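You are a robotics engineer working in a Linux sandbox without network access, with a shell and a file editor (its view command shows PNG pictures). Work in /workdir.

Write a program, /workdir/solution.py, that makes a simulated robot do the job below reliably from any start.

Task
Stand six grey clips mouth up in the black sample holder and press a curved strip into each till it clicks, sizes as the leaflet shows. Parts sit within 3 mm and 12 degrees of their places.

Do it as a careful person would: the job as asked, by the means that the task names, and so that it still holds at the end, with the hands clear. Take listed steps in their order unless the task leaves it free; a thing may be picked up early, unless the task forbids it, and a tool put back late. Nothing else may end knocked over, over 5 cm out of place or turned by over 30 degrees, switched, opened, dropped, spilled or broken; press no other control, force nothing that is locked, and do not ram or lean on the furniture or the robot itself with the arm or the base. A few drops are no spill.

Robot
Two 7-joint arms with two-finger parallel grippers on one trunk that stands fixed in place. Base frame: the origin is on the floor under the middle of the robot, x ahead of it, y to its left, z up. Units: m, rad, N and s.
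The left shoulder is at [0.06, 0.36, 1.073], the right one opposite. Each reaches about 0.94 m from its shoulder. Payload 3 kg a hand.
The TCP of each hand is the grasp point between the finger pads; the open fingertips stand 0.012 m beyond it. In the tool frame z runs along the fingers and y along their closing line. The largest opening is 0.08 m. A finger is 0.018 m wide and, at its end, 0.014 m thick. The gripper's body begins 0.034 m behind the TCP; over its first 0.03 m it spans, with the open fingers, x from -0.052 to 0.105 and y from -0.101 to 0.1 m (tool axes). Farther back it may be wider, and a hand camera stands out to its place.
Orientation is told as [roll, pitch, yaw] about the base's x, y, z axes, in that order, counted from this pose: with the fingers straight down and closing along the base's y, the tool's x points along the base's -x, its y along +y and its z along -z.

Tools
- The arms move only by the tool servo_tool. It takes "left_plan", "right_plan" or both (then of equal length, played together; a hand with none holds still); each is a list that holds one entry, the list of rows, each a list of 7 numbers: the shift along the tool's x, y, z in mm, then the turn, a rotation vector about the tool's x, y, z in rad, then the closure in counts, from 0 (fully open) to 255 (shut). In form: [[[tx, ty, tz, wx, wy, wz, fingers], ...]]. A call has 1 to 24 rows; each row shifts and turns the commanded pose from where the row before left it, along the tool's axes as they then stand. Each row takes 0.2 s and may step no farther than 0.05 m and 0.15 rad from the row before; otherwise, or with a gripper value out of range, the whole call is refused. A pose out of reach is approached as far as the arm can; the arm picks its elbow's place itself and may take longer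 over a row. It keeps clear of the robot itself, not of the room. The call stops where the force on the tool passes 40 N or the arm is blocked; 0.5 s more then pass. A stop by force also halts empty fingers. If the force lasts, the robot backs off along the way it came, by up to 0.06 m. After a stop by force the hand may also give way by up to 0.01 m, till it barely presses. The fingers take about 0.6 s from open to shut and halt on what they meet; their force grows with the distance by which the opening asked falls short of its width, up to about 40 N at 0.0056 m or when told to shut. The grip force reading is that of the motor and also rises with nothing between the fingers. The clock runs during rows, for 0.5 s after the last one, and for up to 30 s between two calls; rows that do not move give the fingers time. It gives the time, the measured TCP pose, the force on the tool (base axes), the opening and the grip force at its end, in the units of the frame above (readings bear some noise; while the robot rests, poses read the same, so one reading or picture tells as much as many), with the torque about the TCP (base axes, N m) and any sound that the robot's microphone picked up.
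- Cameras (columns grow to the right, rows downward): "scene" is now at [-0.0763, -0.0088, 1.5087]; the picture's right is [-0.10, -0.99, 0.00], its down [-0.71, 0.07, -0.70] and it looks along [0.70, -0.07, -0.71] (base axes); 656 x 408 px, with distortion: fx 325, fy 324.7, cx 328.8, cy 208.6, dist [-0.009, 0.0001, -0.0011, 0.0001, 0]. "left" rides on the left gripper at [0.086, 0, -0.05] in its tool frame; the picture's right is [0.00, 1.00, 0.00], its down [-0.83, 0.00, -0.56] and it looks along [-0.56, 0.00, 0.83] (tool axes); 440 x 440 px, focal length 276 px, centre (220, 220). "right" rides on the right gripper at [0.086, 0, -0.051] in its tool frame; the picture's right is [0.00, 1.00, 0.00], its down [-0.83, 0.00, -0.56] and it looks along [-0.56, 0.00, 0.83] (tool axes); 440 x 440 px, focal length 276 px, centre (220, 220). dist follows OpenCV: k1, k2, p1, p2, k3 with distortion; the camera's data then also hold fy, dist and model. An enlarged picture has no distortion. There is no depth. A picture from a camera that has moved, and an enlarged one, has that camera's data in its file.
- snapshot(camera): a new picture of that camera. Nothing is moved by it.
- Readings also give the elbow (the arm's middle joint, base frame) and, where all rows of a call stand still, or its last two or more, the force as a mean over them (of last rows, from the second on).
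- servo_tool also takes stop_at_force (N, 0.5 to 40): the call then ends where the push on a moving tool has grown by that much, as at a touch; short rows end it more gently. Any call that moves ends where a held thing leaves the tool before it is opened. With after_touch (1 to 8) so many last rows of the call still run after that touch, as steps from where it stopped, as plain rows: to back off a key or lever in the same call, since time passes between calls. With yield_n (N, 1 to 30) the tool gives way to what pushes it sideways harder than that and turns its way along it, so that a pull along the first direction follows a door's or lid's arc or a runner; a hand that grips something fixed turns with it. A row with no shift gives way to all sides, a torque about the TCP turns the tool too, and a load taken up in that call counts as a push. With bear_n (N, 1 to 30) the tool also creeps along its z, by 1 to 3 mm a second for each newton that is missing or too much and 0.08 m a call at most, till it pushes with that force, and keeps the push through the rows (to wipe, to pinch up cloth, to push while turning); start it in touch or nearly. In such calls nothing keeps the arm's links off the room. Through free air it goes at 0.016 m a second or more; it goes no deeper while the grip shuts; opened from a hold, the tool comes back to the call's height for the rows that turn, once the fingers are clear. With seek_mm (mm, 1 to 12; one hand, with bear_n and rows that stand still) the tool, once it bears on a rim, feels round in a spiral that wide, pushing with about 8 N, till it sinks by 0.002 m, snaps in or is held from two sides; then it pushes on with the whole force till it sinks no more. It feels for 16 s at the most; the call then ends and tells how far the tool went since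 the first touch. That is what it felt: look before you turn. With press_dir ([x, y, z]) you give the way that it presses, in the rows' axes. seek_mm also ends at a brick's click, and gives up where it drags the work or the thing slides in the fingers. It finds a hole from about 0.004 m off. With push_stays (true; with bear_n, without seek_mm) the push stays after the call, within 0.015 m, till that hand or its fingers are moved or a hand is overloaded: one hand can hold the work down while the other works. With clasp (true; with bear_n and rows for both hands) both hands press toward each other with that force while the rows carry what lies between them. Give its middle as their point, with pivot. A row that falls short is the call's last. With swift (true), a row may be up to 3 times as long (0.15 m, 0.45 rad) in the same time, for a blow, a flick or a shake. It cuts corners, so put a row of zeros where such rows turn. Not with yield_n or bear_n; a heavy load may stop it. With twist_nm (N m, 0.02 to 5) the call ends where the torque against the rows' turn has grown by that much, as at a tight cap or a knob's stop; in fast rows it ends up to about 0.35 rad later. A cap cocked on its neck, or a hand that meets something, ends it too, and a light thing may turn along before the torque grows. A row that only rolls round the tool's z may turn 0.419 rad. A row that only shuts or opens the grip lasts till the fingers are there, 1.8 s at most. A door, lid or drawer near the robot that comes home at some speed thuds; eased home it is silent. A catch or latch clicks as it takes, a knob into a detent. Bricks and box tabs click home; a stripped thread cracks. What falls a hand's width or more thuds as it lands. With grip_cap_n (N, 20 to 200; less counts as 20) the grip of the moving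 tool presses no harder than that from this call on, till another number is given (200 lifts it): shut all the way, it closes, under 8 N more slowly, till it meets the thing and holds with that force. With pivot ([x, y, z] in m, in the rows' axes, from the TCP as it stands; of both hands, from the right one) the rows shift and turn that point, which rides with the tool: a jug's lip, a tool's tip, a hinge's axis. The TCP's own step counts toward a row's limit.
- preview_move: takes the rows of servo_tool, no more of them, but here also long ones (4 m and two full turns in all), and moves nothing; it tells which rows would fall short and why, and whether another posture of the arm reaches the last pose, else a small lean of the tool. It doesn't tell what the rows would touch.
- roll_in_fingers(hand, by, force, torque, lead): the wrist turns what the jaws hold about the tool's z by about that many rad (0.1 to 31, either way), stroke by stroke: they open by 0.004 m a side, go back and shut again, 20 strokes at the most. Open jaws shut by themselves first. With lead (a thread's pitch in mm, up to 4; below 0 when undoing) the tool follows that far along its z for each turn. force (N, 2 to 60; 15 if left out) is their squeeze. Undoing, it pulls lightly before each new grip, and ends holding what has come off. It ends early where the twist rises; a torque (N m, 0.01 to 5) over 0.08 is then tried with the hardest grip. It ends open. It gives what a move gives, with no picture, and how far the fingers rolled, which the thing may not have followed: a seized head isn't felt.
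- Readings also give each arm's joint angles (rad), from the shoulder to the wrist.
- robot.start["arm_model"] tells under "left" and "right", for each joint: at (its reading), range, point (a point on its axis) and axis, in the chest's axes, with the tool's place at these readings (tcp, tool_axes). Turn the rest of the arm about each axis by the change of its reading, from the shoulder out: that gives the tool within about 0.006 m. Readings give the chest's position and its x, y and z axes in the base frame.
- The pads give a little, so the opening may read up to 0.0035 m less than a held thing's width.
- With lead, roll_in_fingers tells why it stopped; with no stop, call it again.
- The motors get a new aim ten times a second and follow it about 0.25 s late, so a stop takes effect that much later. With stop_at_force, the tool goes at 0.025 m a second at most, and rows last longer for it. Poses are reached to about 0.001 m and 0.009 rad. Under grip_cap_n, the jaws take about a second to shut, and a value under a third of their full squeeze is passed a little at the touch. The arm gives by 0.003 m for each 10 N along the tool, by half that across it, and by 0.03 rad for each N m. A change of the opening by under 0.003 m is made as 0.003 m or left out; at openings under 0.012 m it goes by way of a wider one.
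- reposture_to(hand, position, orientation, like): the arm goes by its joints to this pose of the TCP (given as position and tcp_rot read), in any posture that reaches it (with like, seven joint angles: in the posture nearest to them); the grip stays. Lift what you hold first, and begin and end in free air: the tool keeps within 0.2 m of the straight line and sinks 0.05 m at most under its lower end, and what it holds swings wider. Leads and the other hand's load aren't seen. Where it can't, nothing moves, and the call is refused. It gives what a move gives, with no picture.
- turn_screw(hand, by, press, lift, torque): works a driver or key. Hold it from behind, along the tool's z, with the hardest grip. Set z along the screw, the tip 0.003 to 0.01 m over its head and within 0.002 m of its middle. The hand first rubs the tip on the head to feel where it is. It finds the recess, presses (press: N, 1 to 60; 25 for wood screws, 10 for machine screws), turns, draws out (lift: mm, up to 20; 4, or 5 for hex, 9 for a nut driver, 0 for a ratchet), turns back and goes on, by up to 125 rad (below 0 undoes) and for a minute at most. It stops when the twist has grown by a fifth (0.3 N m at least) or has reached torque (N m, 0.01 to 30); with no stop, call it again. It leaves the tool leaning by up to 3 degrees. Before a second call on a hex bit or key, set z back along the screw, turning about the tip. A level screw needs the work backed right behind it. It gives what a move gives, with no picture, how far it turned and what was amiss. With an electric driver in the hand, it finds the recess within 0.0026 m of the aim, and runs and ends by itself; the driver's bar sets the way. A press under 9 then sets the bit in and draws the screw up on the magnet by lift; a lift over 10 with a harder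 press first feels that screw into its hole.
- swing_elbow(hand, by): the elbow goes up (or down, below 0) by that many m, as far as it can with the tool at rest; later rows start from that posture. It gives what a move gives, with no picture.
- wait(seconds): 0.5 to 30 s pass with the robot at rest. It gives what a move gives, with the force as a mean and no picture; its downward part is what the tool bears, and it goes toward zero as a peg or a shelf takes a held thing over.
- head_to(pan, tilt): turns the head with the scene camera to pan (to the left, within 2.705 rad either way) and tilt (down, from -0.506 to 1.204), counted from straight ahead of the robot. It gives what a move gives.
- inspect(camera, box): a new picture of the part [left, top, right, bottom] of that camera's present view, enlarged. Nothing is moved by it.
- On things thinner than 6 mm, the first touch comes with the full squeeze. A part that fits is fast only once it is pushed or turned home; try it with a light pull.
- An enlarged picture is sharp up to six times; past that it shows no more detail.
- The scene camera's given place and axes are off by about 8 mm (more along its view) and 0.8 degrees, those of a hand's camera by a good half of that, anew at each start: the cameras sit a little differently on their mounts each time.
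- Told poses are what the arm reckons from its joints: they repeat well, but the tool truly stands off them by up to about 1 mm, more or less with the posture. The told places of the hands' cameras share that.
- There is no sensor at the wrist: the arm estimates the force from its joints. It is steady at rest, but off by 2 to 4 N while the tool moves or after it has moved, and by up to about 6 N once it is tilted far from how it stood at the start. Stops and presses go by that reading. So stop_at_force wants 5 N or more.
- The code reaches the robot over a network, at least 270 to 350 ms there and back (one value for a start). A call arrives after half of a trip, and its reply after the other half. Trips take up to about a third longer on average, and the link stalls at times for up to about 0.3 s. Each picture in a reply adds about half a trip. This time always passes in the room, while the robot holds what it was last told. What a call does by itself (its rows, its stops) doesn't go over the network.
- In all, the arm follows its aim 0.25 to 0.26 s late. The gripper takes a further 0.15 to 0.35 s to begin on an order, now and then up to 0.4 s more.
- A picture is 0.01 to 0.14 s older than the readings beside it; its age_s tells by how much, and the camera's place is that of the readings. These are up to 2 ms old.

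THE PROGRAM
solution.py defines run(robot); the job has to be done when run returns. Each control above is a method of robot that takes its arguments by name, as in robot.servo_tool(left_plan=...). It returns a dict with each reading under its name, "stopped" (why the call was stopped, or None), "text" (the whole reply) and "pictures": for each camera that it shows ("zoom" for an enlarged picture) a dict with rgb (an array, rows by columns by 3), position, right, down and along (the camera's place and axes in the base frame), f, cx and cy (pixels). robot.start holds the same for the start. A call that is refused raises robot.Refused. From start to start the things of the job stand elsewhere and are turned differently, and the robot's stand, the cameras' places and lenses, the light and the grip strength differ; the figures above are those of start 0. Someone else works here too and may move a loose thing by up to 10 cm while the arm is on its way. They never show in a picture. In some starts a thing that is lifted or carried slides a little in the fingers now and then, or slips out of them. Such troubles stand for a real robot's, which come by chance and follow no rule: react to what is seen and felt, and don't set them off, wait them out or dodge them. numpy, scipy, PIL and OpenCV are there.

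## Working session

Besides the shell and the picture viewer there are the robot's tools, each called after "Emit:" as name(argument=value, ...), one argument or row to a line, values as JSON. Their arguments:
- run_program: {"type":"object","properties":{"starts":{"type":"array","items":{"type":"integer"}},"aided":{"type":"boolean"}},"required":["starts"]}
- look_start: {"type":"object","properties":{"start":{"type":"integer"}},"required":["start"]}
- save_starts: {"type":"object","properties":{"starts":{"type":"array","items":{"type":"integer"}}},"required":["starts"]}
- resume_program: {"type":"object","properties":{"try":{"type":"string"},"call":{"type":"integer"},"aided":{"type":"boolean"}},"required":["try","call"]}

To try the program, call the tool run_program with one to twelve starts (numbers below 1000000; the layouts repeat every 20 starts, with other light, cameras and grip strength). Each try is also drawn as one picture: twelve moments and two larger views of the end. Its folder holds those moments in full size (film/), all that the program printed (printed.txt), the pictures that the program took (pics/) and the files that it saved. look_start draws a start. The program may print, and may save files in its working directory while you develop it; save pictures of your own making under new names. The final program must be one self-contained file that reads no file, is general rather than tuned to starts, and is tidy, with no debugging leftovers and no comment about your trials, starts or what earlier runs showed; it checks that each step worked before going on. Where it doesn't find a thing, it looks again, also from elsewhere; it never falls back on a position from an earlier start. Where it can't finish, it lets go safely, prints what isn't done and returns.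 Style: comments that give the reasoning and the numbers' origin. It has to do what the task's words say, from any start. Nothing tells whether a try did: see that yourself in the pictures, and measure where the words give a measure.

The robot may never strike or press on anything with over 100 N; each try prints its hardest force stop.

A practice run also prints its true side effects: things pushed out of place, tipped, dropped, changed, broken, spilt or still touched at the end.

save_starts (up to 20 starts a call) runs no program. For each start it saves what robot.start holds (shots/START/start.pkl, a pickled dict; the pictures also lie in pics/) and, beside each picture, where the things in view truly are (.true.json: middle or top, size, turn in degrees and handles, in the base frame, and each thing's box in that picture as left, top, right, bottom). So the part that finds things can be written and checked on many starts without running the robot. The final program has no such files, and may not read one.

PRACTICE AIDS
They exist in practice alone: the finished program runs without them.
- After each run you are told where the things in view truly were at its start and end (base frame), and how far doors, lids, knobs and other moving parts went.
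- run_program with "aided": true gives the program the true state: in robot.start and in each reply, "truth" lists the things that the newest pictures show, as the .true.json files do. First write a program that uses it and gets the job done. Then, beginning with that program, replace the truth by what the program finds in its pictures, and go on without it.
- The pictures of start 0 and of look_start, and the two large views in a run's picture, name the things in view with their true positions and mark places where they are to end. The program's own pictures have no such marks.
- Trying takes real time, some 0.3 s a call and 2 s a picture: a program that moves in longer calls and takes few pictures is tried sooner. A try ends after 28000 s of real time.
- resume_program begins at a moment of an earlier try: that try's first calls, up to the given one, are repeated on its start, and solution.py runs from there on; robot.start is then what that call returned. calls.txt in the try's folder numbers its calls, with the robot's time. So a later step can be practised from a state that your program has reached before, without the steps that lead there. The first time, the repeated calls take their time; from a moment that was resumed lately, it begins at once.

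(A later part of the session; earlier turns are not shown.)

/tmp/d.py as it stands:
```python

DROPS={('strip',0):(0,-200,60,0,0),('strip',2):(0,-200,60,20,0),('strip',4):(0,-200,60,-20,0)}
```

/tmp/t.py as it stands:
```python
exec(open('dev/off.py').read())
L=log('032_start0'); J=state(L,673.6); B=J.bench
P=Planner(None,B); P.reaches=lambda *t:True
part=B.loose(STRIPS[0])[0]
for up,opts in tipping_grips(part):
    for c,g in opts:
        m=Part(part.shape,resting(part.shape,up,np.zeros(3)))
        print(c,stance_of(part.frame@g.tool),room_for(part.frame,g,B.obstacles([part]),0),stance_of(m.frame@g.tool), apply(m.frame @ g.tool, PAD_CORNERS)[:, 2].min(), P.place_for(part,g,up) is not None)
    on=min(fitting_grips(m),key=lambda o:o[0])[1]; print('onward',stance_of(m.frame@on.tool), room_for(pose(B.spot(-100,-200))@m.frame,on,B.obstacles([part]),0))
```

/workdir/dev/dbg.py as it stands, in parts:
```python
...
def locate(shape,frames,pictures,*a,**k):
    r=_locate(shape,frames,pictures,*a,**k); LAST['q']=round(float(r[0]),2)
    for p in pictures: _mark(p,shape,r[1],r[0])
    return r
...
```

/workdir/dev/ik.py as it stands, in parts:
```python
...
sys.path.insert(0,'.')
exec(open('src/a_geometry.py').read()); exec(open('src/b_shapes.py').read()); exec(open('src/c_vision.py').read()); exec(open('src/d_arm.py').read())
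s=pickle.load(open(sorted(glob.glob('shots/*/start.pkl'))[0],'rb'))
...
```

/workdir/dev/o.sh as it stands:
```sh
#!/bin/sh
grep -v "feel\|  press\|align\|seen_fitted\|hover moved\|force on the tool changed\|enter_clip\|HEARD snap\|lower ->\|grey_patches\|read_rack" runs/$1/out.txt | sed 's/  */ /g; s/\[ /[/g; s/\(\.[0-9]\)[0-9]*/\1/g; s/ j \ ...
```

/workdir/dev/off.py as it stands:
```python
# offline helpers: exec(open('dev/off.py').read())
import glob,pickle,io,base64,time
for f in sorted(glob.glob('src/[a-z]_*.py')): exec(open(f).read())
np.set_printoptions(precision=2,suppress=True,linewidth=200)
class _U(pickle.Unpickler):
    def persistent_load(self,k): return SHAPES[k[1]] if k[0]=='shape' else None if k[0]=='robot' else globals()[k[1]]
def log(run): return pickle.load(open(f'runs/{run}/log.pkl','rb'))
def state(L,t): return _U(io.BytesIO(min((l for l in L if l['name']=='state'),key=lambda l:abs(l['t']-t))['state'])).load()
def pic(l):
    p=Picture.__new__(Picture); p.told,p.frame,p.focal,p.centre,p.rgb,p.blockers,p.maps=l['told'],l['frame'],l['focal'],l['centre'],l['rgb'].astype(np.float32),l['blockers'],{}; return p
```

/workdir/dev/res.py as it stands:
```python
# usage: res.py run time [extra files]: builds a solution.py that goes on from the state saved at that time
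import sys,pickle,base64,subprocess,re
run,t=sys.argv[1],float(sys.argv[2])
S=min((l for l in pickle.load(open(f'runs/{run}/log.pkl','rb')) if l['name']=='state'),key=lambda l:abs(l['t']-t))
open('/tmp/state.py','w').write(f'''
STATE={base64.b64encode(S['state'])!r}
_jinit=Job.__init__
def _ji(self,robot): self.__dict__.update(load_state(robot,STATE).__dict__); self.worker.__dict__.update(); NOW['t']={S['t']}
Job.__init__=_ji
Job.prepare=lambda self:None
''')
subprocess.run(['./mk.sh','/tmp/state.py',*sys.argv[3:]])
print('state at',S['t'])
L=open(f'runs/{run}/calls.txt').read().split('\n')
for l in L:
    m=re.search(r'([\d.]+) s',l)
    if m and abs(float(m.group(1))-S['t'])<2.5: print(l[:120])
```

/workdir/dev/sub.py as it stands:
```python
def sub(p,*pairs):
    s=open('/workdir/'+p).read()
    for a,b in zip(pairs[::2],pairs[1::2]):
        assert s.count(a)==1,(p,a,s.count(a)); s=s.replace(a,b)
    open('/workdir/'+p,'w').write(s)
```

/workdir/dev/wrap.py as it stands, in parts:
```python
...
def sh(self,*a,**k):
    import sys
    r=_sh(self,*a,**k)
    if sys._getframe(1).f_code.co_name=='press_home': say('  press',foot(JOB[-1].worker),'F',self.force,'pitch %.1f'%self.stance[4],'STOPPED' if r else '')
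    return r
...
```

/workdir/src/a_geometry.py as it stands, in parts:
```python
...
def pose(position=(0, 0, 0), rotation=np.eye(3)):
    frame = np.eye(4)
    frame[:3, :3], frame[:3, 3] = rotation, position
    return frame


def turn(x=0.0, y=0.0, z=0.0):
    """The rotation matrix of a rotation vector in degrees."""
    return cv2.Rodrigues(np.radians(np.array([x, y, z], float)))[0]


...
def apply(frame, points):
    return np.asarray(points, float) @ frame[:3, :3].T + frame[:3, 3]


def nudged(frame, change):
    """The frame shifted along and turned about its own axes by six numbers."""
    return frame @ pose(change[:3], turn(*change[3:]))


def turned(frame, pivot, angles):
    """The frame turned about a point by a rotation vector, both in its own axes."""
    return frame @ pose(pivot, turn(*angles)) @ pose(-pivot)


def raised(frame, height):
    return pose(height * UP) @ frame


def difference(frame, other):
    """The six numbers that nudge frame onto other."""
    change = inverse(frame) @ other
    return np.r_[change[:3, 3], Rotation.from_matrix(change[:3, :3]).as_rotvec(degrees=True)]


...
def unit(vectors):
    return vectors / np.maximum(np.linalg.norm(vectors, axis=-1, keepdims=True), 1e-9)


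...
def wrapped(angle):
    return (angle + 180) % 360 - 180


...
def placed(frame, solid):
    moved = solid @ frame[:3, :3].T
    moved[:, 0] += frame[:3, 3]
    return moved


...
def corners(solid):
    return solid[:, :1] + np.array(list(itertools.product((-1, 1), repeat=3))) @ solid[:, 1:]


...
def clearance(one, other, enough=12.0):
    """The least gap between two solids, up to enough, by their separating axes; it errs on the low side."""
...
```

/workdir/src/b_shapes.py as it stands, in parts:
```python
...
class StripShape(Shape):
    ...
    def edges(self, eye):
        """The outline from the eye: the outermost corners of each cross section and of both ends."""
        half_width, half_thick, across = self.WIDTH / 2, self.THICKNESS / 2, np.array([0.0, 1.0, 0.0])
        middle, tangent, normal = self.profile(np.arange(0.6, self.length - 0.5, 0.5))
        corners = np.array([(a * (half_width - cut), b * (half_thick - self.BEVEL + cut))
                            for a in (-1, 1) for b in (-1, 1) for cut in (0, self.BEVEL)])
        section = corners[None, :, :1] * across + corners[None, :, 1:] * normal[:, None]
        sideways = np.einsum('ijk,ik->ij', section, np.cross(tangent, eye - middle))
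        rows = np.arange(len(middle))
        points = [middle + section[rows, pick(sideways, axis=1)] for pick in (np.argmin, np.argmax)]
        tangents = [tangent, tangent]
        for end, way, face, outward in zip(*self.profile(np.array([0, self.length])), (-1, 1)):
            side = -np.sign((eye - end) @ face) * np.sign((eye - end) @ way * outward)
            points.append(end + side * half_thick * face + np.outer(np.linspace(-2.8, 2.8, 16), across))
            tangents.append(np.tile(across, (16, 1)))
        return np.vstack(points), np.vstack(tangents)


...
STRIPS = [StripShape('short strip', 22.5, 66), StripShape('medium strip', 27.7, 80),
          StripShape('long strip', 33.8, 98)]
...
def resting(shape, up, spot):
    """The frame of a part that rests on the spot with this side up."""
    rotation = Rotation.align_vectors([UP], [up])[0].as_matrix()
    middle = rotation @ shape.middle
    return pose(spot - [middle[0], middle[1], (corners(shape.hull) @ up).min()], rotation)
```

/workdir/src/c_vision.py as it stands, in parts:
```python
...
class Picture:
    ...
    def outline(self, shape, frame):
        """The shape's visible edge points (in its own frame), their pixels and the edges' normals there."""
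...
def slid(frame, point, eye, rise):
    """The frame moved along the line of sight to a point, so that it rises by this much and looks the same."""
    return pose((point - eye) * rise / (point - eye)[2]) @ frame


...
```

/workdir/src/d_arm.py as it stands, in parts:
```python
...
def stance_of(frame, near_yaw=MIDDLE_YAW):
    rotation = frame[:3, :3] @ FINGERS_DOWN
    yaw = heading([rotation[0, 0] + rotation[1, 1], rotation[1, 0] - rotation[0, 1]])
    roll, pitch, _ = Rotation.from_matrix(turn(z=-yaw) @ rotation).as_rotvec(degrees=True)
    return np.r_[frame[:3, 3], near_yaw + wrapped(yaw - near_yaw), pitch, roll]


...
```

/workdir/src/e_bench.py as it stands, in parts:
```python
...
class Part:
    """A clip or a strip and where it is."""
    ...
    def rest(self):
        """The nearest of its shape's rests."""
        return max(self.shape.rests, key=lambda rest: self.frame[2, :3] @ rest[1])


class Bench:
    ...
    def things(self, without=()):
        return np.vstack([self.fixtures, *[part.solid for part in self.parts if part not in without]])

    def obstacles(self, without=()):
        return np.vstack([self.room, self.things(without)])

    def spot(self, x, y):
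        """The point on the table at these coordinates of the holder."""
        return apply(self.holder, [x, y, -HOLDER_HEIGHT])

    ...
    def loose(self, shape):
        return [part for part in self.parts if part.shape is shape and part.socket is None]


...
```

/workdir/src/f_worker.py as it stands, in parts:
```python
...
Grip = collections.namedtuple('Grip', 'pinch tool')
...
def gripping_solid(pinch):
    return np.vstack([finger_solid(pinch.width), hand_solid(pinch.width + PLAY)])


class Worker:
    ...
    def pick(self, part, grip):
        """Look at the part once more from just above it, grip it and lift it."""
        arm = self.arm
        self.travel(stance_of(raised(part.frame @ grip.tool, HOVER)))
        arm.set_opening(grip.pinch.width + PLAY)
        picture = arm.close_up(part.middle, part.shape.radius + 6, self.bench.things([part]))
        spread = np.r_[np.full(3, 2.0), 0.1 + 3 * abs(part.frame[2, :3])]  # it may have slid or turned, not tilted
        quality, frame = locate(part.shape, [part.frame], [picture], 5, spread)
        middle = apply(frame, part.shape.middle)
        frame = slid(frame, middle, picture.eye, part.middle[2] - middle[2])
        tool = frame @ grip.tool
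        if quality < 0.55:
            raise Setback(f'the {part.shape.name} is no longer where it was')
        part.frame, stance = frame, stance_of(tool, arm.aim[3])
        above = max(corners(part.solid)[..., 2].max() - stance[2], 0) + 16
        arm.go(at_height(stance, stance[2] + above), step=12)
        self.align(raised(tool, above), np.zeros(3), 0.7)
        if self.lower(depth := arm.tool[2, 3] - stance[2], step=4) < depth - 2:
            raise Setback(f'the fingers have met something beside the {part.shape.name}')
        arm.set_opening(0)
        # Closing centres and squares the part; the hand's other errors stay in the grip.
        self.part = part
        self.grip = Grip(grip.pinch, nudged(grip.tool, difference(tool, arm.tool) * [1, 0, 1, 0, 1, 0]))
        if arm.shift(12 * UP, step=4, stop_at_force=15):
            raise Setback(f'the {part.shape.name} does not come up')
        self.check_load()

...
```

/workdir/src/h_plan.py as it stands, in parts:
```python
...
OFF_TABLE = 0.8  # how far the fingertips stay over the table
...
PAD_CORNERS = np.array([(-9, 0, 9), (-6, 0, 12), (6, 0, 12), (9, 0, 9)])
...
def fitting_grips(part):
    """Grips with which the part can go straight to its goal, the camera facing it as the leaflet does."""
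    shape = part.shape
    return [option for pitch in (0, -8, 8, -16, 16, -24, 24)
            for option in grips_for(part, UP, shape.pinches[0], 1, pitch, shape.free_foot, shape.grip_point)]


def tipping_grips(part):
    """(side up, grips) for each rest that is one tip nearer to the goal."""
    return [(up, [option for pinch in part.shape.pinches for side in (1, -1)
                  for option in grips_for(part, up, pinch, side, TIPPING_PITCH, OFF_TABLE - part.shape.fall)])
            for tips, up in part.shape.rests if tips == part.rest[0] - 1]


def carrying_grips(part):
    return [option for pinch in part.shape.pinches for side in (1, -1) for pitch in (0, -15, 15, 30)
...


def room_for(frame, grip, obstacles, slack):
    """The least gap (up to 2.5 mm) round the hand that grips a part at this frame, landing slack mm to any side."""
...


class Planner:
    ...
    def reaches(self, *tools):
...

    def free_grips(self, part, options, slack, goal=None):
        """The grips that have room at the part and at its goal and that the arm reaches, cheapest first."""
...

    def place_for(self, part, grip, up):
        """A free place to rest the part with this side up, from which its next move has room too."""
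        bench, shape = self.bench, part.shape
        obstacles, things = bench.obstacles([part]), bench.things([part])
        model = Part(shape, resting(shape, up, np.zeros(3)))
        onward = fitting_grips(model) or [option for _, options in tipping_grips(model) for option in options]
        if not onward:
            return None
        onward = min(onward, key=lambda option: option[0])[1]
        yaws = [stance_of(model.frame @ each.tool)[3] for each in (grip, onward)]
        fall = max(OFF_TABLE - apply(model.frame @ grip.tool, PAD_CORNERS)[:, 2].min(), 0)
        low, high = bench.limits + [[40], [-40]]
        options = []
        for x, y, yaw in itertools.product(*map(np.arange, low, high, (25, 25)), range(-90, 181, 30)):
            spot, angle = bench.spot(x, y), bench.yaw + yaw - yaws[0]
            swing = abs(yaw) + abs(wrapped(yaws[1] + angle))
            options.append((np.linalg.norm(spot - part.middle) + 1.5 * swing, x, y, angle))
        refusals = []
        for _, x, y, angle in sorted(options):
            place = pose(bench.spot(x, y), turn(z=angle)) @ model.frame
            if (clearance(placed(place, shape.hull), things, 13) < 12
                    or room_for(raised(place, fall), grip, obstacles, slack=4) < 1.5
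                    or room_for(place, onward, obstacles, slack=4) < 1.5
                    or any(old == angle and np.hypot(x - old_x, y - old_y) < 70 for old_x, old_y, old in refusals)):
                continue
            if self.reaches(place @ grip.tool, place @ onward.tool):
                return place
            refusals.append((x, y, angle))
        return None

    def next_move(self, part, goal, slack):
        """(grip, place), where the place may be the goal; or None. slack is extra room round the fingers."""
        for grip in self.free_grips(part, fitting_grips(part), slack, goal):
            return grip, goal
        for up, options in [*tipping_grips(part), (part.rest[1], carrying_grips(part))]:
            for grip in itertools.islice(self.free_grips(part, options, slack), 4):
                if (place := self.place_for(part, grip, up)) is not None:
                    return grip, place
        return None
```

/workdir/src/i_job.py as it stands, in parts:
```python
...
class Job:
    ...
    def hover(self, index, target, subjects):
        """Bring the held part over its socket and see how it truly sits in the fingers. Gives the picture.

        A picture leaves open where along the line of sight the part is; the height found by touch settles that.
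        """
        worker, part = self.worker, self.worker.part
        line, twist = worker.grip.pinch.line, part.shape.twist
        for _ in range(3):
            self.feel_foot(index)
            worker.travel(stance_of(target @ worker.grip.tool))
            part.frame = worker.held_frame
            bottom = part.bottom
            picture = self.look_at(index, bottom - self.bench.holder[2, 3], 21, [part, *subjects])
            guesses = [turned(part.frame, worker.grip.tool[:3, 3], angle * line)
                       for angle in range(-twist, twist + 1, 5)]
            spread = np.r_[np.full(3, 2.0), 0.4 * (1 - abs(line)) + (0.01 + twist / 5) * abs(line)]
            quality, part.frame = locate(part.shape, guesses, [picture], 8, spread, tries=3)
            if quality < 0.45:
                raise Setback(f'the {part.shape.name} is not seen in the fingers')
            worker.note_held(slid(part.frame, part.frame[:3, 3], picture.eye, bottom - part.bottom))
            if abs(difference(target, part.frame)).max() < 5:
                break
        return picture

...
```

```bash
cd /workdir; cat >> /tmp/t.py <<'EOF'
g=opts[0][1]; ob=B.obstacles([part]); y0=stance_of(m.frame@g.tool)[3]
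for x,y,yaw in [(-117,-200,0),(-92,-200,0),(-67,-200,0),(-117,-280,0),(-117,140,0)]:
    pl=pose(B.spot(x,y),turn(z=B.yaw+yaw-y0))@m.frame
    print(x,y,room_for(raised(pl,8.6),g,ob,4),room_for(pl,on,ob,4),clearance(placed(pl,part.shape.hull),B.things([part]),13),stance_of(pl@on.tool))
    hand=placed(raised(pl,8.6)@g.tool,gripping_solid(g.pinch))
    print([(i,j) for i in range(len(hand)) for j in range(len(ob)) if clearance(hand[i:i+1],ob[j:j+1])<1.5], corners(hand)[...,2].min(1)-B.height)
EOF
python3 /tmp/t.py | tail -n +6
```

```text
-117 -200 1.8457154962336375 -0.3159530057892015 13.0 [ 593.65 -409.67  753.42  -89.78   43.7     0.  ]
[] [  0.92   0.92   0.85   0.85   9.85   9.85  13.99  13.99   0.92   0.92   0.85   0.85   9.85   9.85  13.99  13.99  19.24  23.16  58.54 -15.33  48.3   40.49 -28.1 ]
-92 -200 1.8457154962336375 -0.3159530057892015 13.0 [ 618.65 -409.58  753.42  -89.78   43.7     0.  ]
[] [  0.92   0.92   0.85   0.85   9.85   9.85  13.99  13.99   0.92   0.92   0.85   0.85   9.85   9.85  13.99  13.99  19.24  23.16  58.54 -15.33  48.3   40.49 -28.1 ]
-67 -200 1.8457154962336375 -0.3159530057892015 13.0 [ 643.65 -409.48  753.42  -89.78   43.7     0.  ]
[] [  0.92   0.92   0.85   0.85   9.85   9.85  13.99  13.99   0.92   0.92   0.85   0.85   9.85   9.85  13.99  13.99  19.24  23.16  58.54 -15.33  48.3   40.49 -28.1 ]
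-117 -280 1.8457154962336375 -0.3159530057892015 13.0 [ 593.95 -489.67  753.42  -89.78   43.7     0.  ]
[] [  0.92   0.92   0.85   0.85   9.85   9.85  13.99  13.99   0.92   0.92   0.85   0.85   9.85   9.85  13.99  13.99  19.24  23.16  58.54 -15.33  48.3   40.49 -28.1 ]
-117 140 1.8457154962336375 1.1673007554418326 13.0 [592.36 -69.68 753.42 -89.78  43.7    0.  ]
[] [  0.92   0.92   0.85   0.85   9.85   9.85  13.99  13.99   0.92   0.92   0.85   0.85   9.85   9.85  13.99  13.99  19.24  23.16  58.54 -15.33  48.3   40.49 -28.1 ]
```

```bash
cd /workdir/dev; cat > /tmp/e.py <<'EOF'
from sub import sub
sub('src/h_plan.py',
'''    def place_for(self, part, grip, up):
        """A free place to rest the part with this side up, from which its next move has room too."""
        bench, shape = self.bench, part.shape
        obstacles, things = bench.obstacles([part]), bench.things([part])
        model = Part(shape, resting(shape, up, np.zeros(3)))
        onward = fitting_grips(model) or [option for _, options in tipping_grips(model) for option in options]
        if not onward:
            return None
        onward = min(onward, key=lambda option: option[0])[1]
        yaws = [stance_of(model.frame @ each.tool)[3] for each in (grip, onward)]
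        fall = max(OFF_TABLE - apply(model.frame @ grip.tool, PAD_CORNERS)[:, 2].min(), 0)
''','''    def place_for(self, part, grip, up, look_ahead=False):
        """A free place to rest the part with this side up; with look_ahead, one that has room for its next grip."""
        bench, shape = self.bench, part.shape
        obstacles, things = bench.obstacles([part]), bench.things([part])
        model = Part(shape, resting(shape, up, np.zeros(3)))
        fall = max(OFF_TABLE - apply(model.frame @ grip.tool, PAD_CORNERS)[:, 2].min(), 0)
        grips = [Grip(grip.pinch, pose(fall * up) @ grip.tool)]
        if look_ahead:
            onward = fitting_grips(model) or [option for _, options in tipping_grips(model) for option in options]
            grips += [each for _, each in sorted(onward, key=lambda option: option[0])[:1]]
        yaws = [stance_of(model.frame @ each.tool)[3] for each in grips]
''',
"abs(wrapped(yaws[1] + angle))","abs(wrapped(yaws[-1] + angle))",
"""                    or room_for(raised(place, fall), grip, obstacles, slack=4) < 1.5
                    or room_for(place, onward, obstacles, slack=4) < 1.5
""","""                    or any(room_for(place, each, obstacles, slack=4) < 1.5 for each in grips)
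""",
"self.reaches(place @ grip.tool, place @ onward.tool)","self.reaches(*[place @ each.tool for each in grips])",
"""        for up, options in [*tipping_grips(part), (part.rest[1], carrying_grips(part))]:
            for grip in itertools.islice(self.free_grips(part, options, slack), 4):
                if (place := self.place_for(part, grip, up)) is not None:
""","""        tips = [(*tip, look_ahead) for look_ahead in (True, False) for tip in tipping_grips(part)]
        for up, options, look_ahead in [*tips, (part.rest[1], carrying_grips(part), True)]:
            for grip in itertools.islice(self.free_grips(part, options, slack), 4):
                if (place := self.place_for(part, grip, up, look_ahead)) is not None:
""")
sub('src/b_shapes.py',
'''        """The outline from the eye: the outermost corners of each cross section and of both ends."""''',
'''        """The outermost corners of each cross section and of both ends, and the nearest if both its faces show."""''',
"""        tangents = [tangent, tangent]
""","""        facing = np.c_[unit(eye - middle) @ across, (unit(eye - middle) * normal).sum(1)]
        near = np.sign(facing) * (np.array([half_width, half_thick]) - self.BEVEL / 2)
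        shown = (abs(facing) > [0.6, 0.15]).all(1)
        points.append((middle + near[:, :1] * across + near[:, 1:] * normal)[shown])
        tangents = [tangent, tangent, tangent[shown]]
""")
sub('src/f_worker.py',
"""        quality, frame = locate(part.shape, [part.frame], [picture], 5, spread)
""","""        guesses = [turned(part.frame, part.shape.middle, yaw * part.frame[2, :3]) for yaw in range(-8, 9, 4)]
        quality, frame = locate(part.shape, guesses, [picture], 5, spread, tries=3)
""")
EOF
PYTHONPATH=. python3 /tmp/e.py; cd ..
cat > /tmp/t.py <<'EOF'
exec(open('dev/off.py').read())
L=log('032_start0'); ims=[]
for l in L:
    if l['name']=='pick' and l['t']>570:
        J=state([s for s in L if s['t']<l['t']],l['t']); p=pic(l); sh=STRIPS[0]; f0=l['fits'][0][1]
        if J.bench.loose(sh) and not J.unsure: f0=J.bench.loose(sh)[0].frame
        spread = np.r_[np.full(3, 2.0), 0.1 + 3 * abs(f0[2, :3])]
        g=[turned(f0, sh.middle, yaw * f0[2, :3]) for yaw in range(-8, 9, 4)]
        q,f=locate(sh,g,[p],5,spread,tries=3); print(round(l['t']),l['text'],'%.2f'%q,difference(f0,f))
        im=l['rgb'][...,::-1].copy()
        for u in p.outline(sh,f)[1]: cv2.circle(im,tuple(np.round(u).astype(int)),1,(0,0,255),-1)
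        ims.append(cv2.resize(im,(440,440)))
cv2.imwrite('pics/m.png',np.vstack([np.hstack(ims[i:i+4]) for i in (0,4)]))
EOF
python3 /tmp/t.py
```

```text
577  0.99 0.99 [-1.35  0.44  2.67  0.11  0.   -0.17]
612  0.47 0.59 [-5.95 -2.36  3.14 -0.    3.57 -0.02]
655  0.73 0.63 [ 0.03 -0.6   0.43 -0.1  -0.23 -0.09]
679  0.48 0.65 [-0.04 -0.06  0.66  0.02 -3.31 -0.03]
714  0.71 0.63 [ 0.03 -0.58  0.33  0.03 -0.15  0.03]
737  0.52 0.58 [-0.35 -0.09  1.95  0.01 -2.32 -0.07]
869  0.69 0.59 [ 0.01  0.42 -0.56  0.05 -0.25  0.04]
893  0.51 0.54 [ 0.94  2.11 -0.42  0.04 -2.37  0.07]
949  0.57 0.59 [-0.22 -3.85  3.87  0.    1.97  0.13]
973  0.59 0.55 [-0.39  3.48 -1.75  0.03 -1.47  0.1 ]
999  0.72 0.66 [-0.43  2.12  0.04 -0.05 -0.18  0.02]
1022  0.74 0.60 [-1.03 -1.32  1.83  0.02 -1.42 -0.17]
1046  0.67 0.58 [-0.12 -3.7   1.9   0.06 -1.94 -0.01]
1070  0.59 0.53 [-1.22 -1.24  2.9   0.02 -0.23  0.11]
1094  0.47 0.59 [-0.06  0.36 -1.36 -0.02 -3.36 -0.08]
1128  0.65 0.57 [-0.3  -4.61  3.87 -0.    1.25  0.02]
1152  0.48 0.58 [-1.77  3.09 -1.7   0.05 -2.5   0.09]
1198  0.68 0.58 [-0.31 -4.64  4.12 -0.02  1.62  0.05]
1222  0.48 0.60 [ 0.6   3.64 -1.03  0.02 -2.74  0.12]
```

View /workdir/pics/m.png

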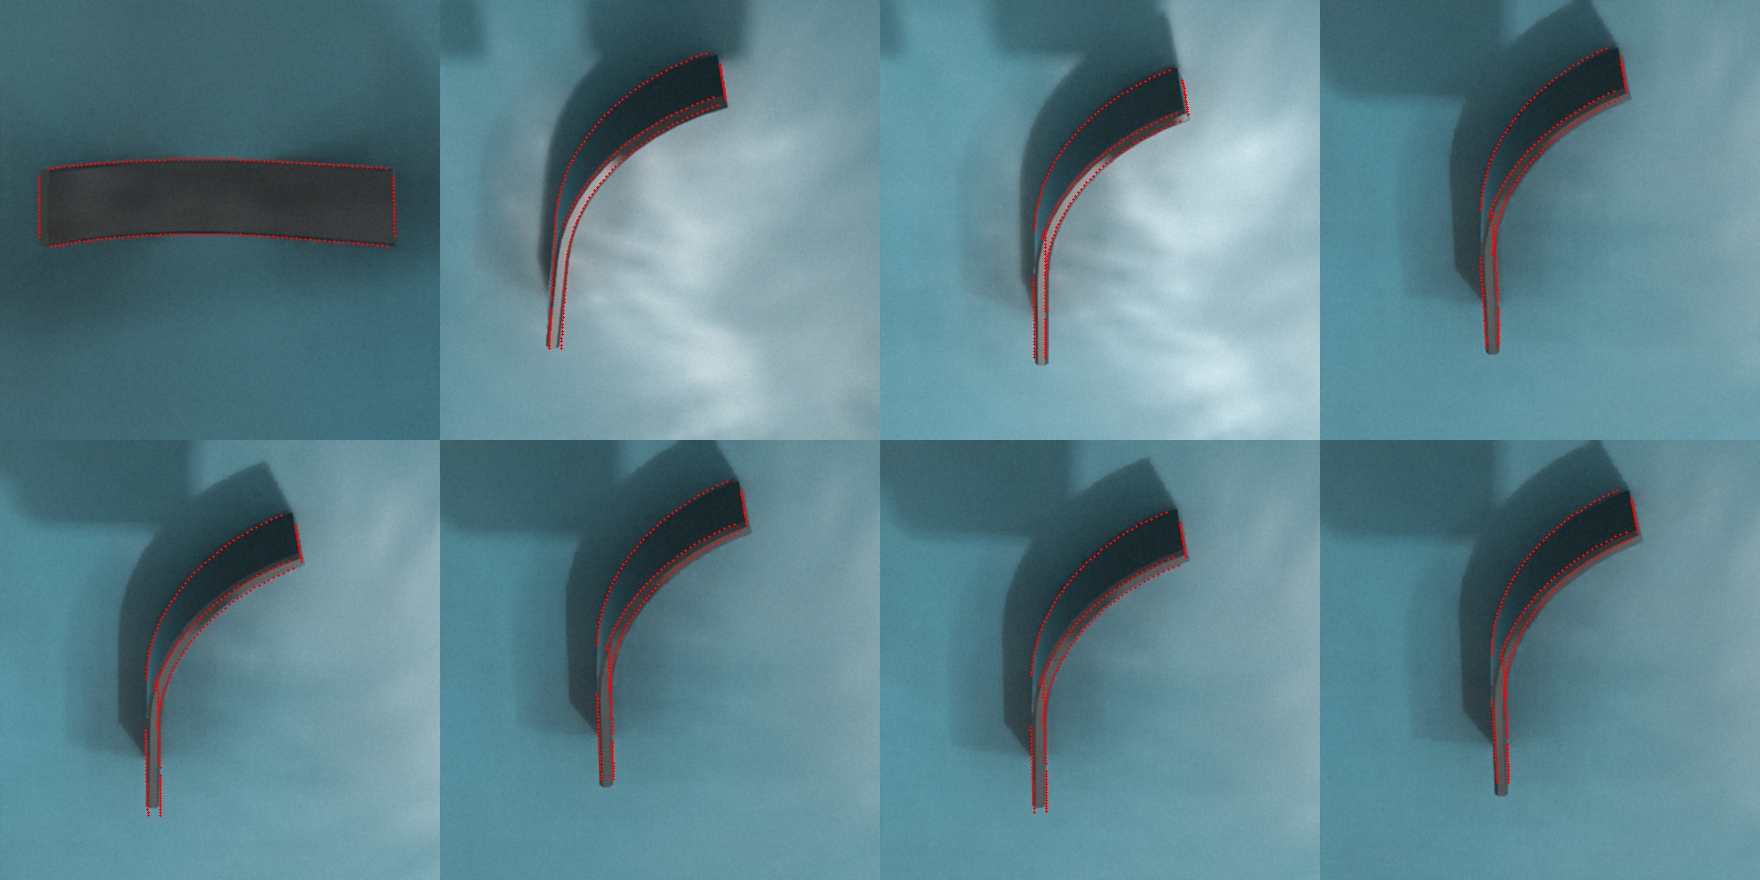

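```bash
cd /workdir/dev; cat > /tmp/e.py <<'EOF'
from sub import sub
sub('src/b_shapes.py',
'''        """The outermost corners of each cross section and of both ends, and the nearest if both its faces show."""''',
'''        """The outline from the eye: the outermost corners of each cross section and of both ends."""''',
"""        facing = np.c_[unit(eye - middle) @ across, (unit(eye - middle) * normal).sum(1)]
        near = np.sign(facing) * (np.array([half_width, half_thick]) - self.BEVEL / 2)
        shown = (abs(facing) > [0.6, 0.15]).all(1)
        points.append((middle + near[:, :1] * across + near[:, 1:] * normal)[shown])
        tangents = [tangent, tangent, tangent[shown]]
""","""        tangents = [tangent, tangent]
""")
sub('src/f_worker.py',"        if quality < 0.55:\n","        if quality < 0.45:\n")
EOF
PYTHONPATH=. python3 /tmp/e.py; cd ..; python3 /tmp/t.py | cut -c1-20 | tr '\n' '|';  python3 dev/res.py 030_start0 465.1 dev/x_drop.py /tmp/d.py >/dev/null
```

```text
577  0.99 0.99 [-1.3|612  0.47 0.62 [-5.9|655  0.73 0.72 [ 0. |679  0.48 0.59 [-0.0|714  0.71 0.72 [ 0. |737  0.52 0.72 [-0.3|869  0.69 0.69 [ 0. |893  0.51 0.69 [ 0.9|949  0.57 0.63 [-0.2|973  0.59 0.72 [-0.4|999  0.72 0.72 [-0.1|1022  0.74 0.74 [-1.|1046  0.67 0.67 [-0.|1070  0.59 0.66 [-1.|1094  0.47 0.67 [-0.|1128  0.65 0.64 [ 0.|1152  0.48 0.70 [-1.|1198  0.68 0.67 [ 0.|1222  0.48 0.69 [ 0.|
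```

Emit:
resume_program(
  try="030_start0",
  call=313,
)

```text
start 0: the program ran to its end; ended at 1042 s after 429 calls; force stops 0; side effects: none; picture: runs/033_start0/film.png
truly, at the start (base frame, m): upright grey clip middle [0.615, -0.061, 0.747], turned -35.0 degrees; upright grey clip middle [0.778, -0.183, 0.747], turned 175.0 degrees; upright grey clip middle [0.77, -0.33, 0.747], turned 154.0 degrees; upright grey clip middle [0.723, -0.235, 0.755], turned 146.0 degrees; upright grey clip middle [0.599, -0.03, 0.747], turned -23.0 degrees; upright grey clip middle [0.577, -0.065, 0.747], turned 138.0 degrees; short sample strip middle [0.812, -0.254, 0.762], turned -90.0 degrees; short sample strip middle [0.812, -0.146, 0.762], turned -90.0 degrees; medium sample strip middle [0.817, -0.29, 0.765], turned -90.0 degrees; medium sample strip middle [0.817, -0.182, 0.765], turned -90.0 degrees; long sample strip middle [0.825, -0.11, 0.768], turned -90.0 degrees; long sample strip middle [0.825, -0.218, 0.768], turned -90.0 degrees; white sample box right lid wing middle [0.48, 0.152, 0.741], turned to 0.0 degrees (shut 90.0, open 0.0); white sample box lid middle [0.595, 0.155, 0.741], turned to 0.0 degrees (shut 90.0, open 0.0); white sample box lid flap middle [0.595, 0.059, 0.741], turned to 0.0 degrees (shut 90.0, open 0.0); white sample box right back ear middle [0.47, 0.256, 0.741], turned to 0.0 degrees (shut 90.0, open 0.0)
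truly, at the end (base frame, m): upright grey clip middle [0.711, -0.182, 0.755], turned -90.0 degrees; upright grey clip middle [0.71, -0.146, 0.755], turned -90.0 degrees; upright grey clip middle [0.711, -0.218, 0.755], turned -90.0 degrees; upright grey clip middle [0.711, -0.11, 0.755], turned -90.0 degrees; upright grey clip middle [0.711, -0.29, 0.755], turned -90.0 degrees; upright grey clip middle [0.711, -0.254, 0.755], turned -90.0 degrees; short sample strip middle [0.719, -0.11, 0.765], turned -90.0 degrees; short sample strip middle [0.716, -0.146, 0.766], turned -90.0 degrees; medium sample strip middle [0.725, -0.182, 0.768], turned -90.0 degrees; medium sample strip middle [0.725, -0.218, 0.768], turned -90.0 degrees; long sample strip middle [0.733, -0.254, 0.77], turned -90.0 degrees; long sample strip middle [0.733, -0.289, 0.77], turned -88.0 degrees; leaflet middle [0.944, -0.23, 0.873], turned -90.0 degrees; white sample box right front ear middle [0.469, 0.469, 0.741], turned to -0.0 degrees (shut 90.0, open 0.0); white sample box right side middle [0.469, 0.362, 0.741], turned to 0.0 degrees (shut 90.0, open 0.0); white sample box right back ear middle [0.47, 0.256, 0.741], turned to 0.0 degrees (shut 90.0, open 0.0)
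truly, parts that move: white sample box right lid wing turns from 90 (shut) to 0 (open) degrees: 0 at the start, 0 to 0 on the way, 0 at the end; white sample box lid turns from 90 (shut) to 0 (open) degrees: 0 at the start, 0 to 0 on the way, 0 at the end; white sample box lid flap turns from 90 (shut) to 0 (open) degrees: 0 at the start, 0 to 0 on the way, 0 at the end; white sample box right back ear turns from 90 (shut) to 0 (open) degrees: 0 at the start, 0 to 0 on the way, 0 at the end; white sample box right front ear turns from 90 (shut) to 0 (open) degrees: -0 at the start, -0 to -0 on the way, -0 at the end; white sample box right side turns from 90 (shut) to 0 (open) degrees: 0 at the start, 0 to 0 on the way, 0 at the end; white sample box front wall turns from 90 (shut) to 0 (open) degrees: -0 at the start, -0 to -0 on the way, -0 at the end; white sample box wall top turns from 90 (shut) to 0 (open) degrees: -0 at the start, -0 to -0 on the way, -0 at the end
```

```bash
cd /workdir; sed -i 's/grey_patches\\|read_rack/grey_patches\\|read_rack\\|swing_elbow/' dev/o.sh; dev/o.sh 033_start0
```

```text
 465.1 == STEP short strip 0
 465.1 next_move -> short strip at [811.2 -146.2 761.9] up=[-0.0 -0. 1. ] yaw=0 slack 0.0: w=7.4 pick [809.5 -146.2 774.1 0.2 -5. -0. ] to GOAL (0.1s)
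 477.1 pick -> q=0.9 [808.7 -146.6 761.9] w=6.6 dev [-0.4 0. -0.0 0. -0.1 0. ]
 481.5 INJECT drop at [-6.5 -200.0 23.9]
 484.3 SETBACK injected q 0.9
 487.5 == STEP short strip 0
 509.1 examine -> [767.8 -397.2 744.3] => short strip at [771.3 -397.0 741.5] up=[-0.9 0.0 0.3] yaw=-163 q=0.8/91 rival 0 n=2 (1.4s)
 509.1 next_move -> short strip at [811.6 -254.2 761.9] up=[-0.0 -0. 1. ] yaw=0 slack 1.5: w=7.4 pick [807.9 -254.3 773.9 0.2 -5. -0. ] to GOAL (0.1s)
 524.9 pick -> q=0.9 [808.5 -254.3 761.9] w=6.6 dev [-0.0 0. -0.2 0. 0.1 0. ]
 557.1 press_home -> True F=[3.8 0.1 22.9] foot z 0.5 (0.0s)
 562.0 == STEP short strip 1
 562.0 next_move -> short strip at [771.3 -397.0 741.5] up=[-0.9 0.0 0.3] yaw=-163 slack 0.0: w=7.4 pick [762.3 -397.2 754.8 188.5 44.8 4.3] to GOAL (0.0s)
 580.9 pick -> q=0.8 [771.7 -394.3 741.5] w=6.6 dev [0.1 0. -0.2 0. 0.1 0. ]
 666.3 press_home -> True F=[2. 1.5 17.5] foot z 0.5 (0.0s)
 670.7 == STEP medium strip 2
 670.7 next_move -> medium strip at [815.8 -182.2 765.6] up=[-0.0 -0. 1. ] yaw=0 slack 0.0: w=7.4 pick [808.6 -182.3 774.0 0.2 -5. -0. ] to GOAL (0.1s)
 684.3 pick -> q=0.8 [815.7 -182.4 765.6] w=6.6 dev [0.1 0. 0.2 0. -0.1 0. ]
 688.4 INJECT drop at [-3.3 -201.3 24.1]
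 691.4 SETBACK injected q 0.8
 694.5 == STEP medium strip 2
 718.5 examine -> [760.6 -381.9 744.3] => medium strip at [761.7 -380.1 741.8] up=[-0.8 0. 0.5 ] yaw=25 q=0.8/159 rival 71 n=2 (1.7s)
 718.5 next_move -> medium strip at [816.2 -290.2 765.6] up=[-0.0 -0. 1. ] yaw=0 slack 1.5: w=7.4 pick [808.9 -290.3 773.2 0.2 3. -0. ] to GOAL (0.0s)
 734.6 pick -> q=0.9 [813.6 -290.2 765.6] w=6.6 dev [0.3 0. 0.7 0. -0.0 0. ]
 758.5 press_home -> True F=[-0.8 0.8 0.2] foot z 2.3 (0.0s)
 763.3 == STEP medium strip 3
 763.3 next_move -> medium strip at [761.7 -380.1 741.8] up=[-0.8 0. 0.5 ] yaw=25 slack 0.0: w=7.4 pick [761.8 -380.1 752.8 24.9 -0. 0. ] to [642.9 -380.8 752.8 0.2 -0. -0. ] (0.4s)
 779.9 pick -> q=0.7 [761.3 -380.2 741.8] w=6.6 dev [0.3 0. 0.2 0. -0.1 0. ]
 792.6 == STEP medium strip 3
 792.6 next_move -> medium strip at [642.8 -380.8 741.8] up=[-0.8 0. 0.5 ] yaw=0 slack 0.0: w=7.4 pick [645.8 -380.8 753.7 0.2 43.7 -0. ] to GOAL (0.0s)
 803.2 pick -> q=0.9 [644.4 -380.1 741.8] w=6.6 dev [0.2 0. -0.6 0. -0.0 0. ]
 825.8 press_home -> True F=[-0.8 0. -0.7] foot z 2.5 (0.0s)
 830.9 == STEP long strip 4
 830.9 next_move -> long strip at [823.4 -218.2 769.5] up=[-0.0 -0. 1. ] yaw=0 slack 0.0: w=7.4 pick [808.7 -218.3 773.2 0.2 3. -0. ] to GOAL (0.0s)
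 846.4 pick -> q=0.9 [822.6 -218.3 769.5] w=7.3 dev [0.6 0. -0.1 0. 0.2 0. ]
 850.5 INJECT drop at [-0.3 -199.1 23.1]
 853.5 SETBACK injected q 0.9
 856.5 == STEP long strip 4
 884.8 examine -> [764.8 -419.7 744.3] => long strip at [759.9 -410.8 743.0] up=[-0. 1. 0.] yaw=39 q=0.8/187 rival 0 n=2 (2.6s)
 884.8 next_move -> long strip at [823.0 -110.2 769.5 ] up=[-0.0 -0. 1. ] yaw=0 slack 1.5: w=7.4 pick [808.3 -110.3 773.2 0.2 3. -0. ] to GOAL (0.0s)
 902.5 pick -> q=0.9 [822.0 -110.7 769.5 ] w=7.0 dev [0.5 0. -0.3 0. -0.0 0. ]
 931.0 press_home -> True F=[0.6 -0.6 12.6] foot z 1.5 (0.0s)
 935.5 == STEP long strip 5
 935.5 next_move -> long strip at [759.9 -410.8 743.0] up=[-0. 1. 0.] yaw=39 slack 0.0: w=1.2 pick [734.6 -406.8 752.8 -50.8 -0. -0. ] to [635.0 -430.1 752.8 30.2 -0. 0. ] (0.2s)
 950.7 pick -> q=0.5 [759.1 -407.7 743.0] w=0.3 dev [-0.1 0. 0.0 0. 0.2 0. ]
 964.1 == STEP long strip 5
 964.1 next_move -> long strip at [642.9 -405.8 743.0] up=[0. 1. 0.] yaw=120 slack 0.0: w=60.3 pick [644. -406.6 753.3 -19.5 44. 0. ] to [632.6 -406.2 744.2 0.2 -46. -0. ] (0.1s)
 977.2 pick -> q=0.5 [643.3 -404.0 743.0] w=59.2 dev [0.0 0. -1.2 0. -0.0 -0. ]
 993.9 == STEP long strip 5
 993.9 next_move -> long strip at [642.9 -405.8 742.9] up=[-0.7 0. 0.6] yaw=90 slack 0.0: w=7.4 pick [642.9 -413.2 757.3 90.2 41.7 0. ] to GOAL (0.0s)
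1006.7 pick -> q=0.8 [644.9 -409.1 742.9] w=6.6 dev [-0.1 0. -0.5 0. -0.3 0. ]
1034.6 press_home -> True F=[0.6 1.9 10.5] foot z 1.4 (0.0s)
1041.5 END
```

```bash
cd /workdir; awk '$1>580 && $1<667' runs/033_start0/out.txt | sed 's/  */ /g; s/\[ /[/g' | grep -v "STOP right\|align" | cut -c1-150; python3 dev/show.py runs/033_start0 4 t582:670
```

```text
 580.9 pick -> q=0.89 [771.78 -394.35 741.56] w=6.6 dev [0.12 0. -0.27 0. 0.11 0. ] j [-0.255, 0.953, 0.169, 1.901, -0.185, -0.473, -3.286] (0.1s)
 593.4 lower -> 13.1/22.0 F=[-0.2 -0.3 0.4] foot [-15.75 0.01 -0.93] (0.0s)
 594.5 feel_foot moved by [0. 0. 0.93 0. 0. 0. ] free fit q 0.89 F [-1.3 -0.4 5.1] w 6.6
 597.7 hover moved by [-6.03 -0.37 0.03 -0.17 -0. -0.07] free fit [3.09 0.02 -1.12] q 0.95 F [-0.8 -0.3 -0.1] w 6.3
 602.7 lower -> 13.0/22.0 F=[0.7 0.5 0.3] foot [-15.37 0.61 -0.19] (0.0s)
 603.9 feel_foot moved by [0. -0. 0.21 0. 0. 0. ] free fit q 0.95 F [0.8 0.6 2.9] w 6.3
 607.0 hover moved by [8.81 0.21 -0.02 -0.05 0. 0.03] free fit [-3.87 -0.02 1.3 ] q 0.82 F [-1.2 -0.4 0.1] w 6.3
 613.2 lower -> 13.1/22.0 F=[-1.6 0.9 1.1] foot [-15.36 1.14 0.22] (0.0s)
 614.3 feel_foot moved by [-0. 0. -0.22 0. 0. 0. ] free fit q 0.82 F [-1.6 0.9 3.7] w 6.3
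 617.4 hover moved by [-5.26 -0.28 0.01 0. 0. -0.08] free fit [1.21 0.01 -0.43] q 1.0 F [-1.3 0.9 0.8] w 6.3
 617.4 seen_fitted -> True clip 1 q=0.91 [0.37 -0.08 0. 0.29 0.08 0.2 ] (0.0s)
 624.7 feel foot [0.25 -1.49 10.77] roll 7.3 F [1.2 0.6 0. ] 
 626.7 feel foot [-1.17 0.02 10.5 ] roll 0.3 F [0.5 -0.4 -0.9] 
 628.7 feel foot [-0.57 0.42 9.8 ] roll 0.3 F [0. 0.4 -0.5] STOPPED
 630.6 feel foot [-1.11 0.22 9.61] roll 0.3 F [-0.5 1.1 4.8] 
 630.6 enter_clip -> (False, '') (0.0s)
 639.9 lower -> 11.7/22.0 F=[-0.1 1.3 -0.2] foot [-14.56 1.48 1.1 ] (0.0s)
 641.1 feel_foot moved by [-0.01 -0. -1. 0. 0. 0. ] free fit q 0.91 F [-0.8 0.5 2.8] w 6.3
 644.0 hover moved by [0.09 -0.08 -0.01 0.15 0. -0.05] free fit [0.88 0.01 -0.32] q 0.95 F [-0.9 1.4 -1. ] w 6.3
 644.0 seen_fitted -> True clip 1 q=0.88 [-0.3 0.05 0. 0.31 -0.05 -0.92] (0.0s)
 649.4 feel foot [0.92 -1.42 11.36] roll 7.3 F [0.1 1.1 1.2] 
 651.3 feel foot [-0.7 0.33 10.9 ] roll -0.2 F [0.2 -0.3 0.6] 
 652.8 feel foot [0.13 0.56 10. ] roll -0.1 F [-0.2 0.4 7. ] 
 655.1 feel foot [-1.7 0.07 6.6 ] roll -0.1 F [0.7 0.9 0.4] 
 657.8 feel foot [0.1 -0.17 2.8 ] roll -0.2 F [0.7 0.3 0.1] STOPPED
 657.8 enter_clip -> (np.True_, '') (0.0s)
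 659.6 press foot [0.23 0.06 2.7 ] F [0.2 0.5 3.6] pitch -24.2 
 661.1 press foot [0.23 0.16 2.6 ] F [-1.4 0.3 7.5] pitch -24.2 
 662.4 press foot [0.65 0.02 2.4 ] F [-1.3 1.6 11.3] pitch -24.4 
 663.8 press foot [1.04 -0.25 1.81] F [0.7 0.8 13.2] pitch -24.6 
 665.0 press foot [1.1 -0.14 1.71] F [1.2 0.6 15.9] pitch -24.7 
 666.3 HEARD snap
 666.3 press foot [1.19 0.22 0.52] F [2. 1.5 17.5] pitch -24.9 
 666.3 press_home -> True F=[2. 1.5 17.5] foot z 0.5 (0.0s)
6
```

View /workdir/pics/m.png

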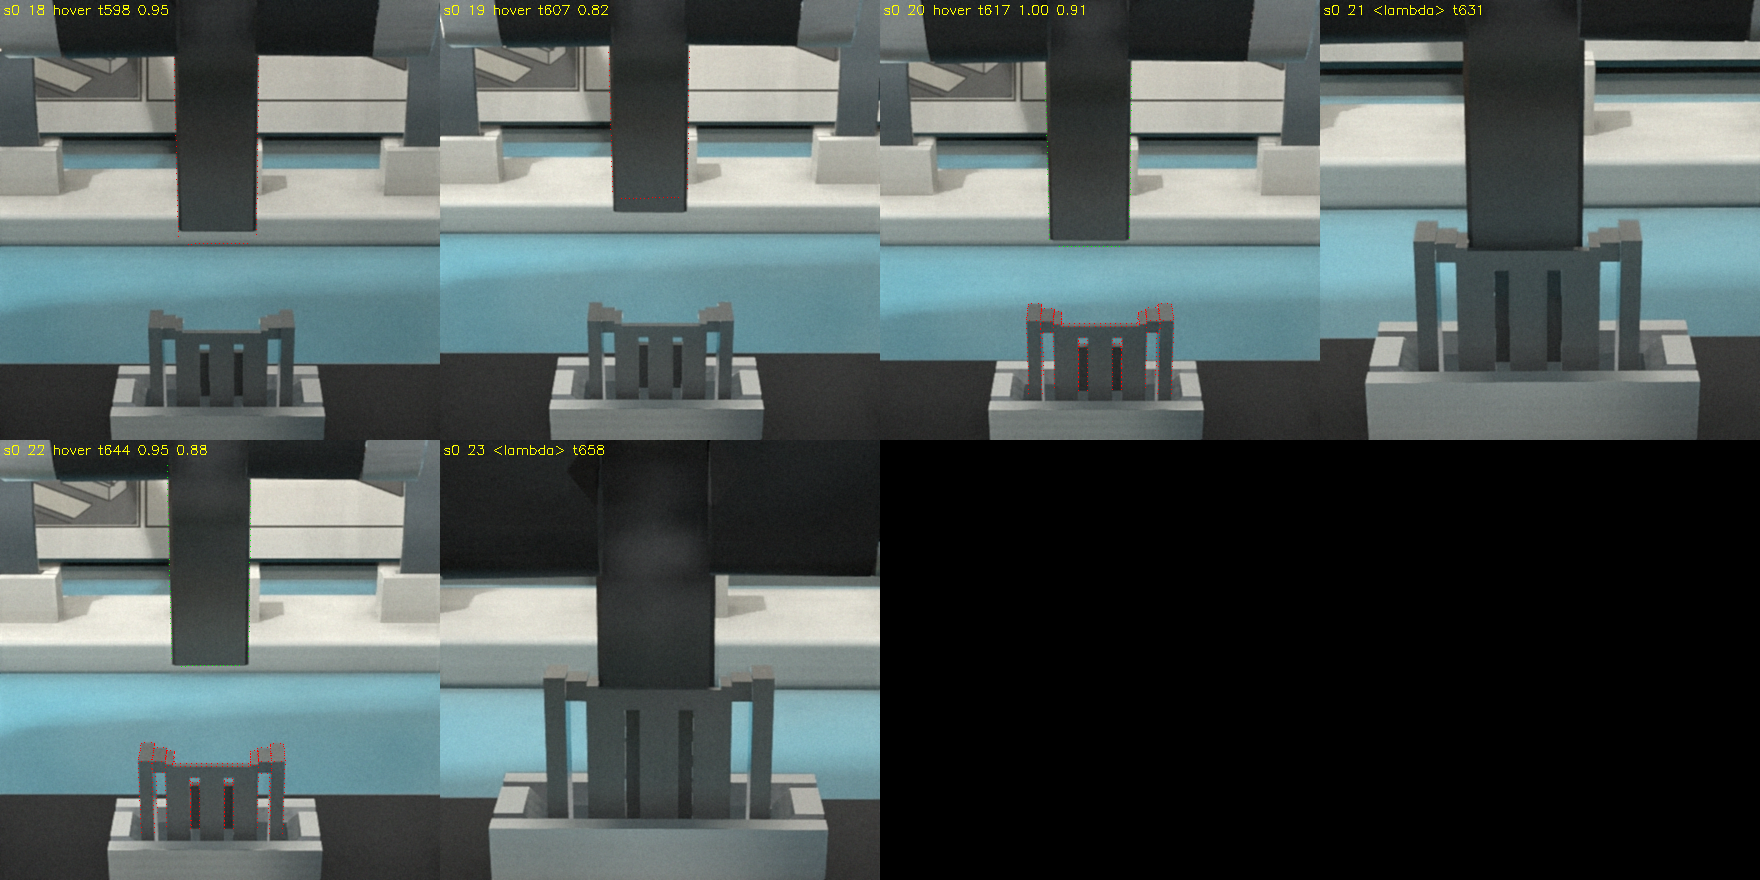

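```bash
cd /workdir; cat > /tmp/t.py <<'EOF'
exec(open('dev/off.py').read())
L=log('033_start0'); sh=STRIPS[0]; line=sh.pinches[0].line
spread = np.r_[np.full(3, 2.0), 0.4 * (1 - abs(line)) + 0.01 * abs(line)]
prev={598:(-6.03+3.09,-1.12),607:(8.81-3.87,1.3),617:(-5.26+1.21,-0.43),644:(0.09+0.88,-0.32)}
for l in L:
    if l['name']=='hover' and round(l['t']) in prev:
        p=pic(l); n,f,cam,bl=l['fits'][0]; p.frame,p.blockers=cam,bl
        dx,dz=prev[round(l['t'])]; f0=nudged(f,np.array([-dx,0,-dz,0,0,0.]))
        for xs,rad,tries in (((0,),8,3),((-6,-3,0,3,6),8,3),((-6,-3,0,3,6),4,5),(range(-8,9,2),3,9)):
            q,g=locate(sh,[nudged(f0,np.array([x,0,0,0,0,0.])) for x in xs],[p],rad,spread,tries)
            g=slid(g,g[:3,3],p.eye,f0[2,3]-g[2,3])
            print(round(l['t']),len(xs),rad,'%.2f'%q,difference(f0,g)[:3])
EOF
python3 /tmp/t.py
```

```text
598 1 8 0.99 [-2.81  0.    0.01]
598 5 8 0.99 [-2.81  0.    0.01]
598 5 4 0.99 [-2.81  0.    0.01]
598 9 3 0.99 [-2.81  0.    0.01]
607 1 8 0.81 [ 9.2   0.03 -0.03]
607 5 8 1.00 [ 4.37 -0.   -0.01]
607 5 4 1.00 [ 4.37 -0.   -0.01]
607 9 3 1.00 [ 4.37 -0.   -0.01]
617 1 8 0.81 [-9.01 -0.04  0.03]
617 5 8 0.82 [-7.43 -0.03  0.02]
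617 5 4 1.00 [-5.3  -0.01  0.02]
617 9 3 1.00 [-5.3  -0.01  0.02]
644 1 8 0.95 [ 0.1  -0.01 -0.  ]
644 5 8 0.96 [-2.05 -0.03  0.  ]
644 5 4 0.96 [-2.05 -0.03  0.  ]
644 9 3 0.95 [ 0.1  -0.01 -0.  ]
```

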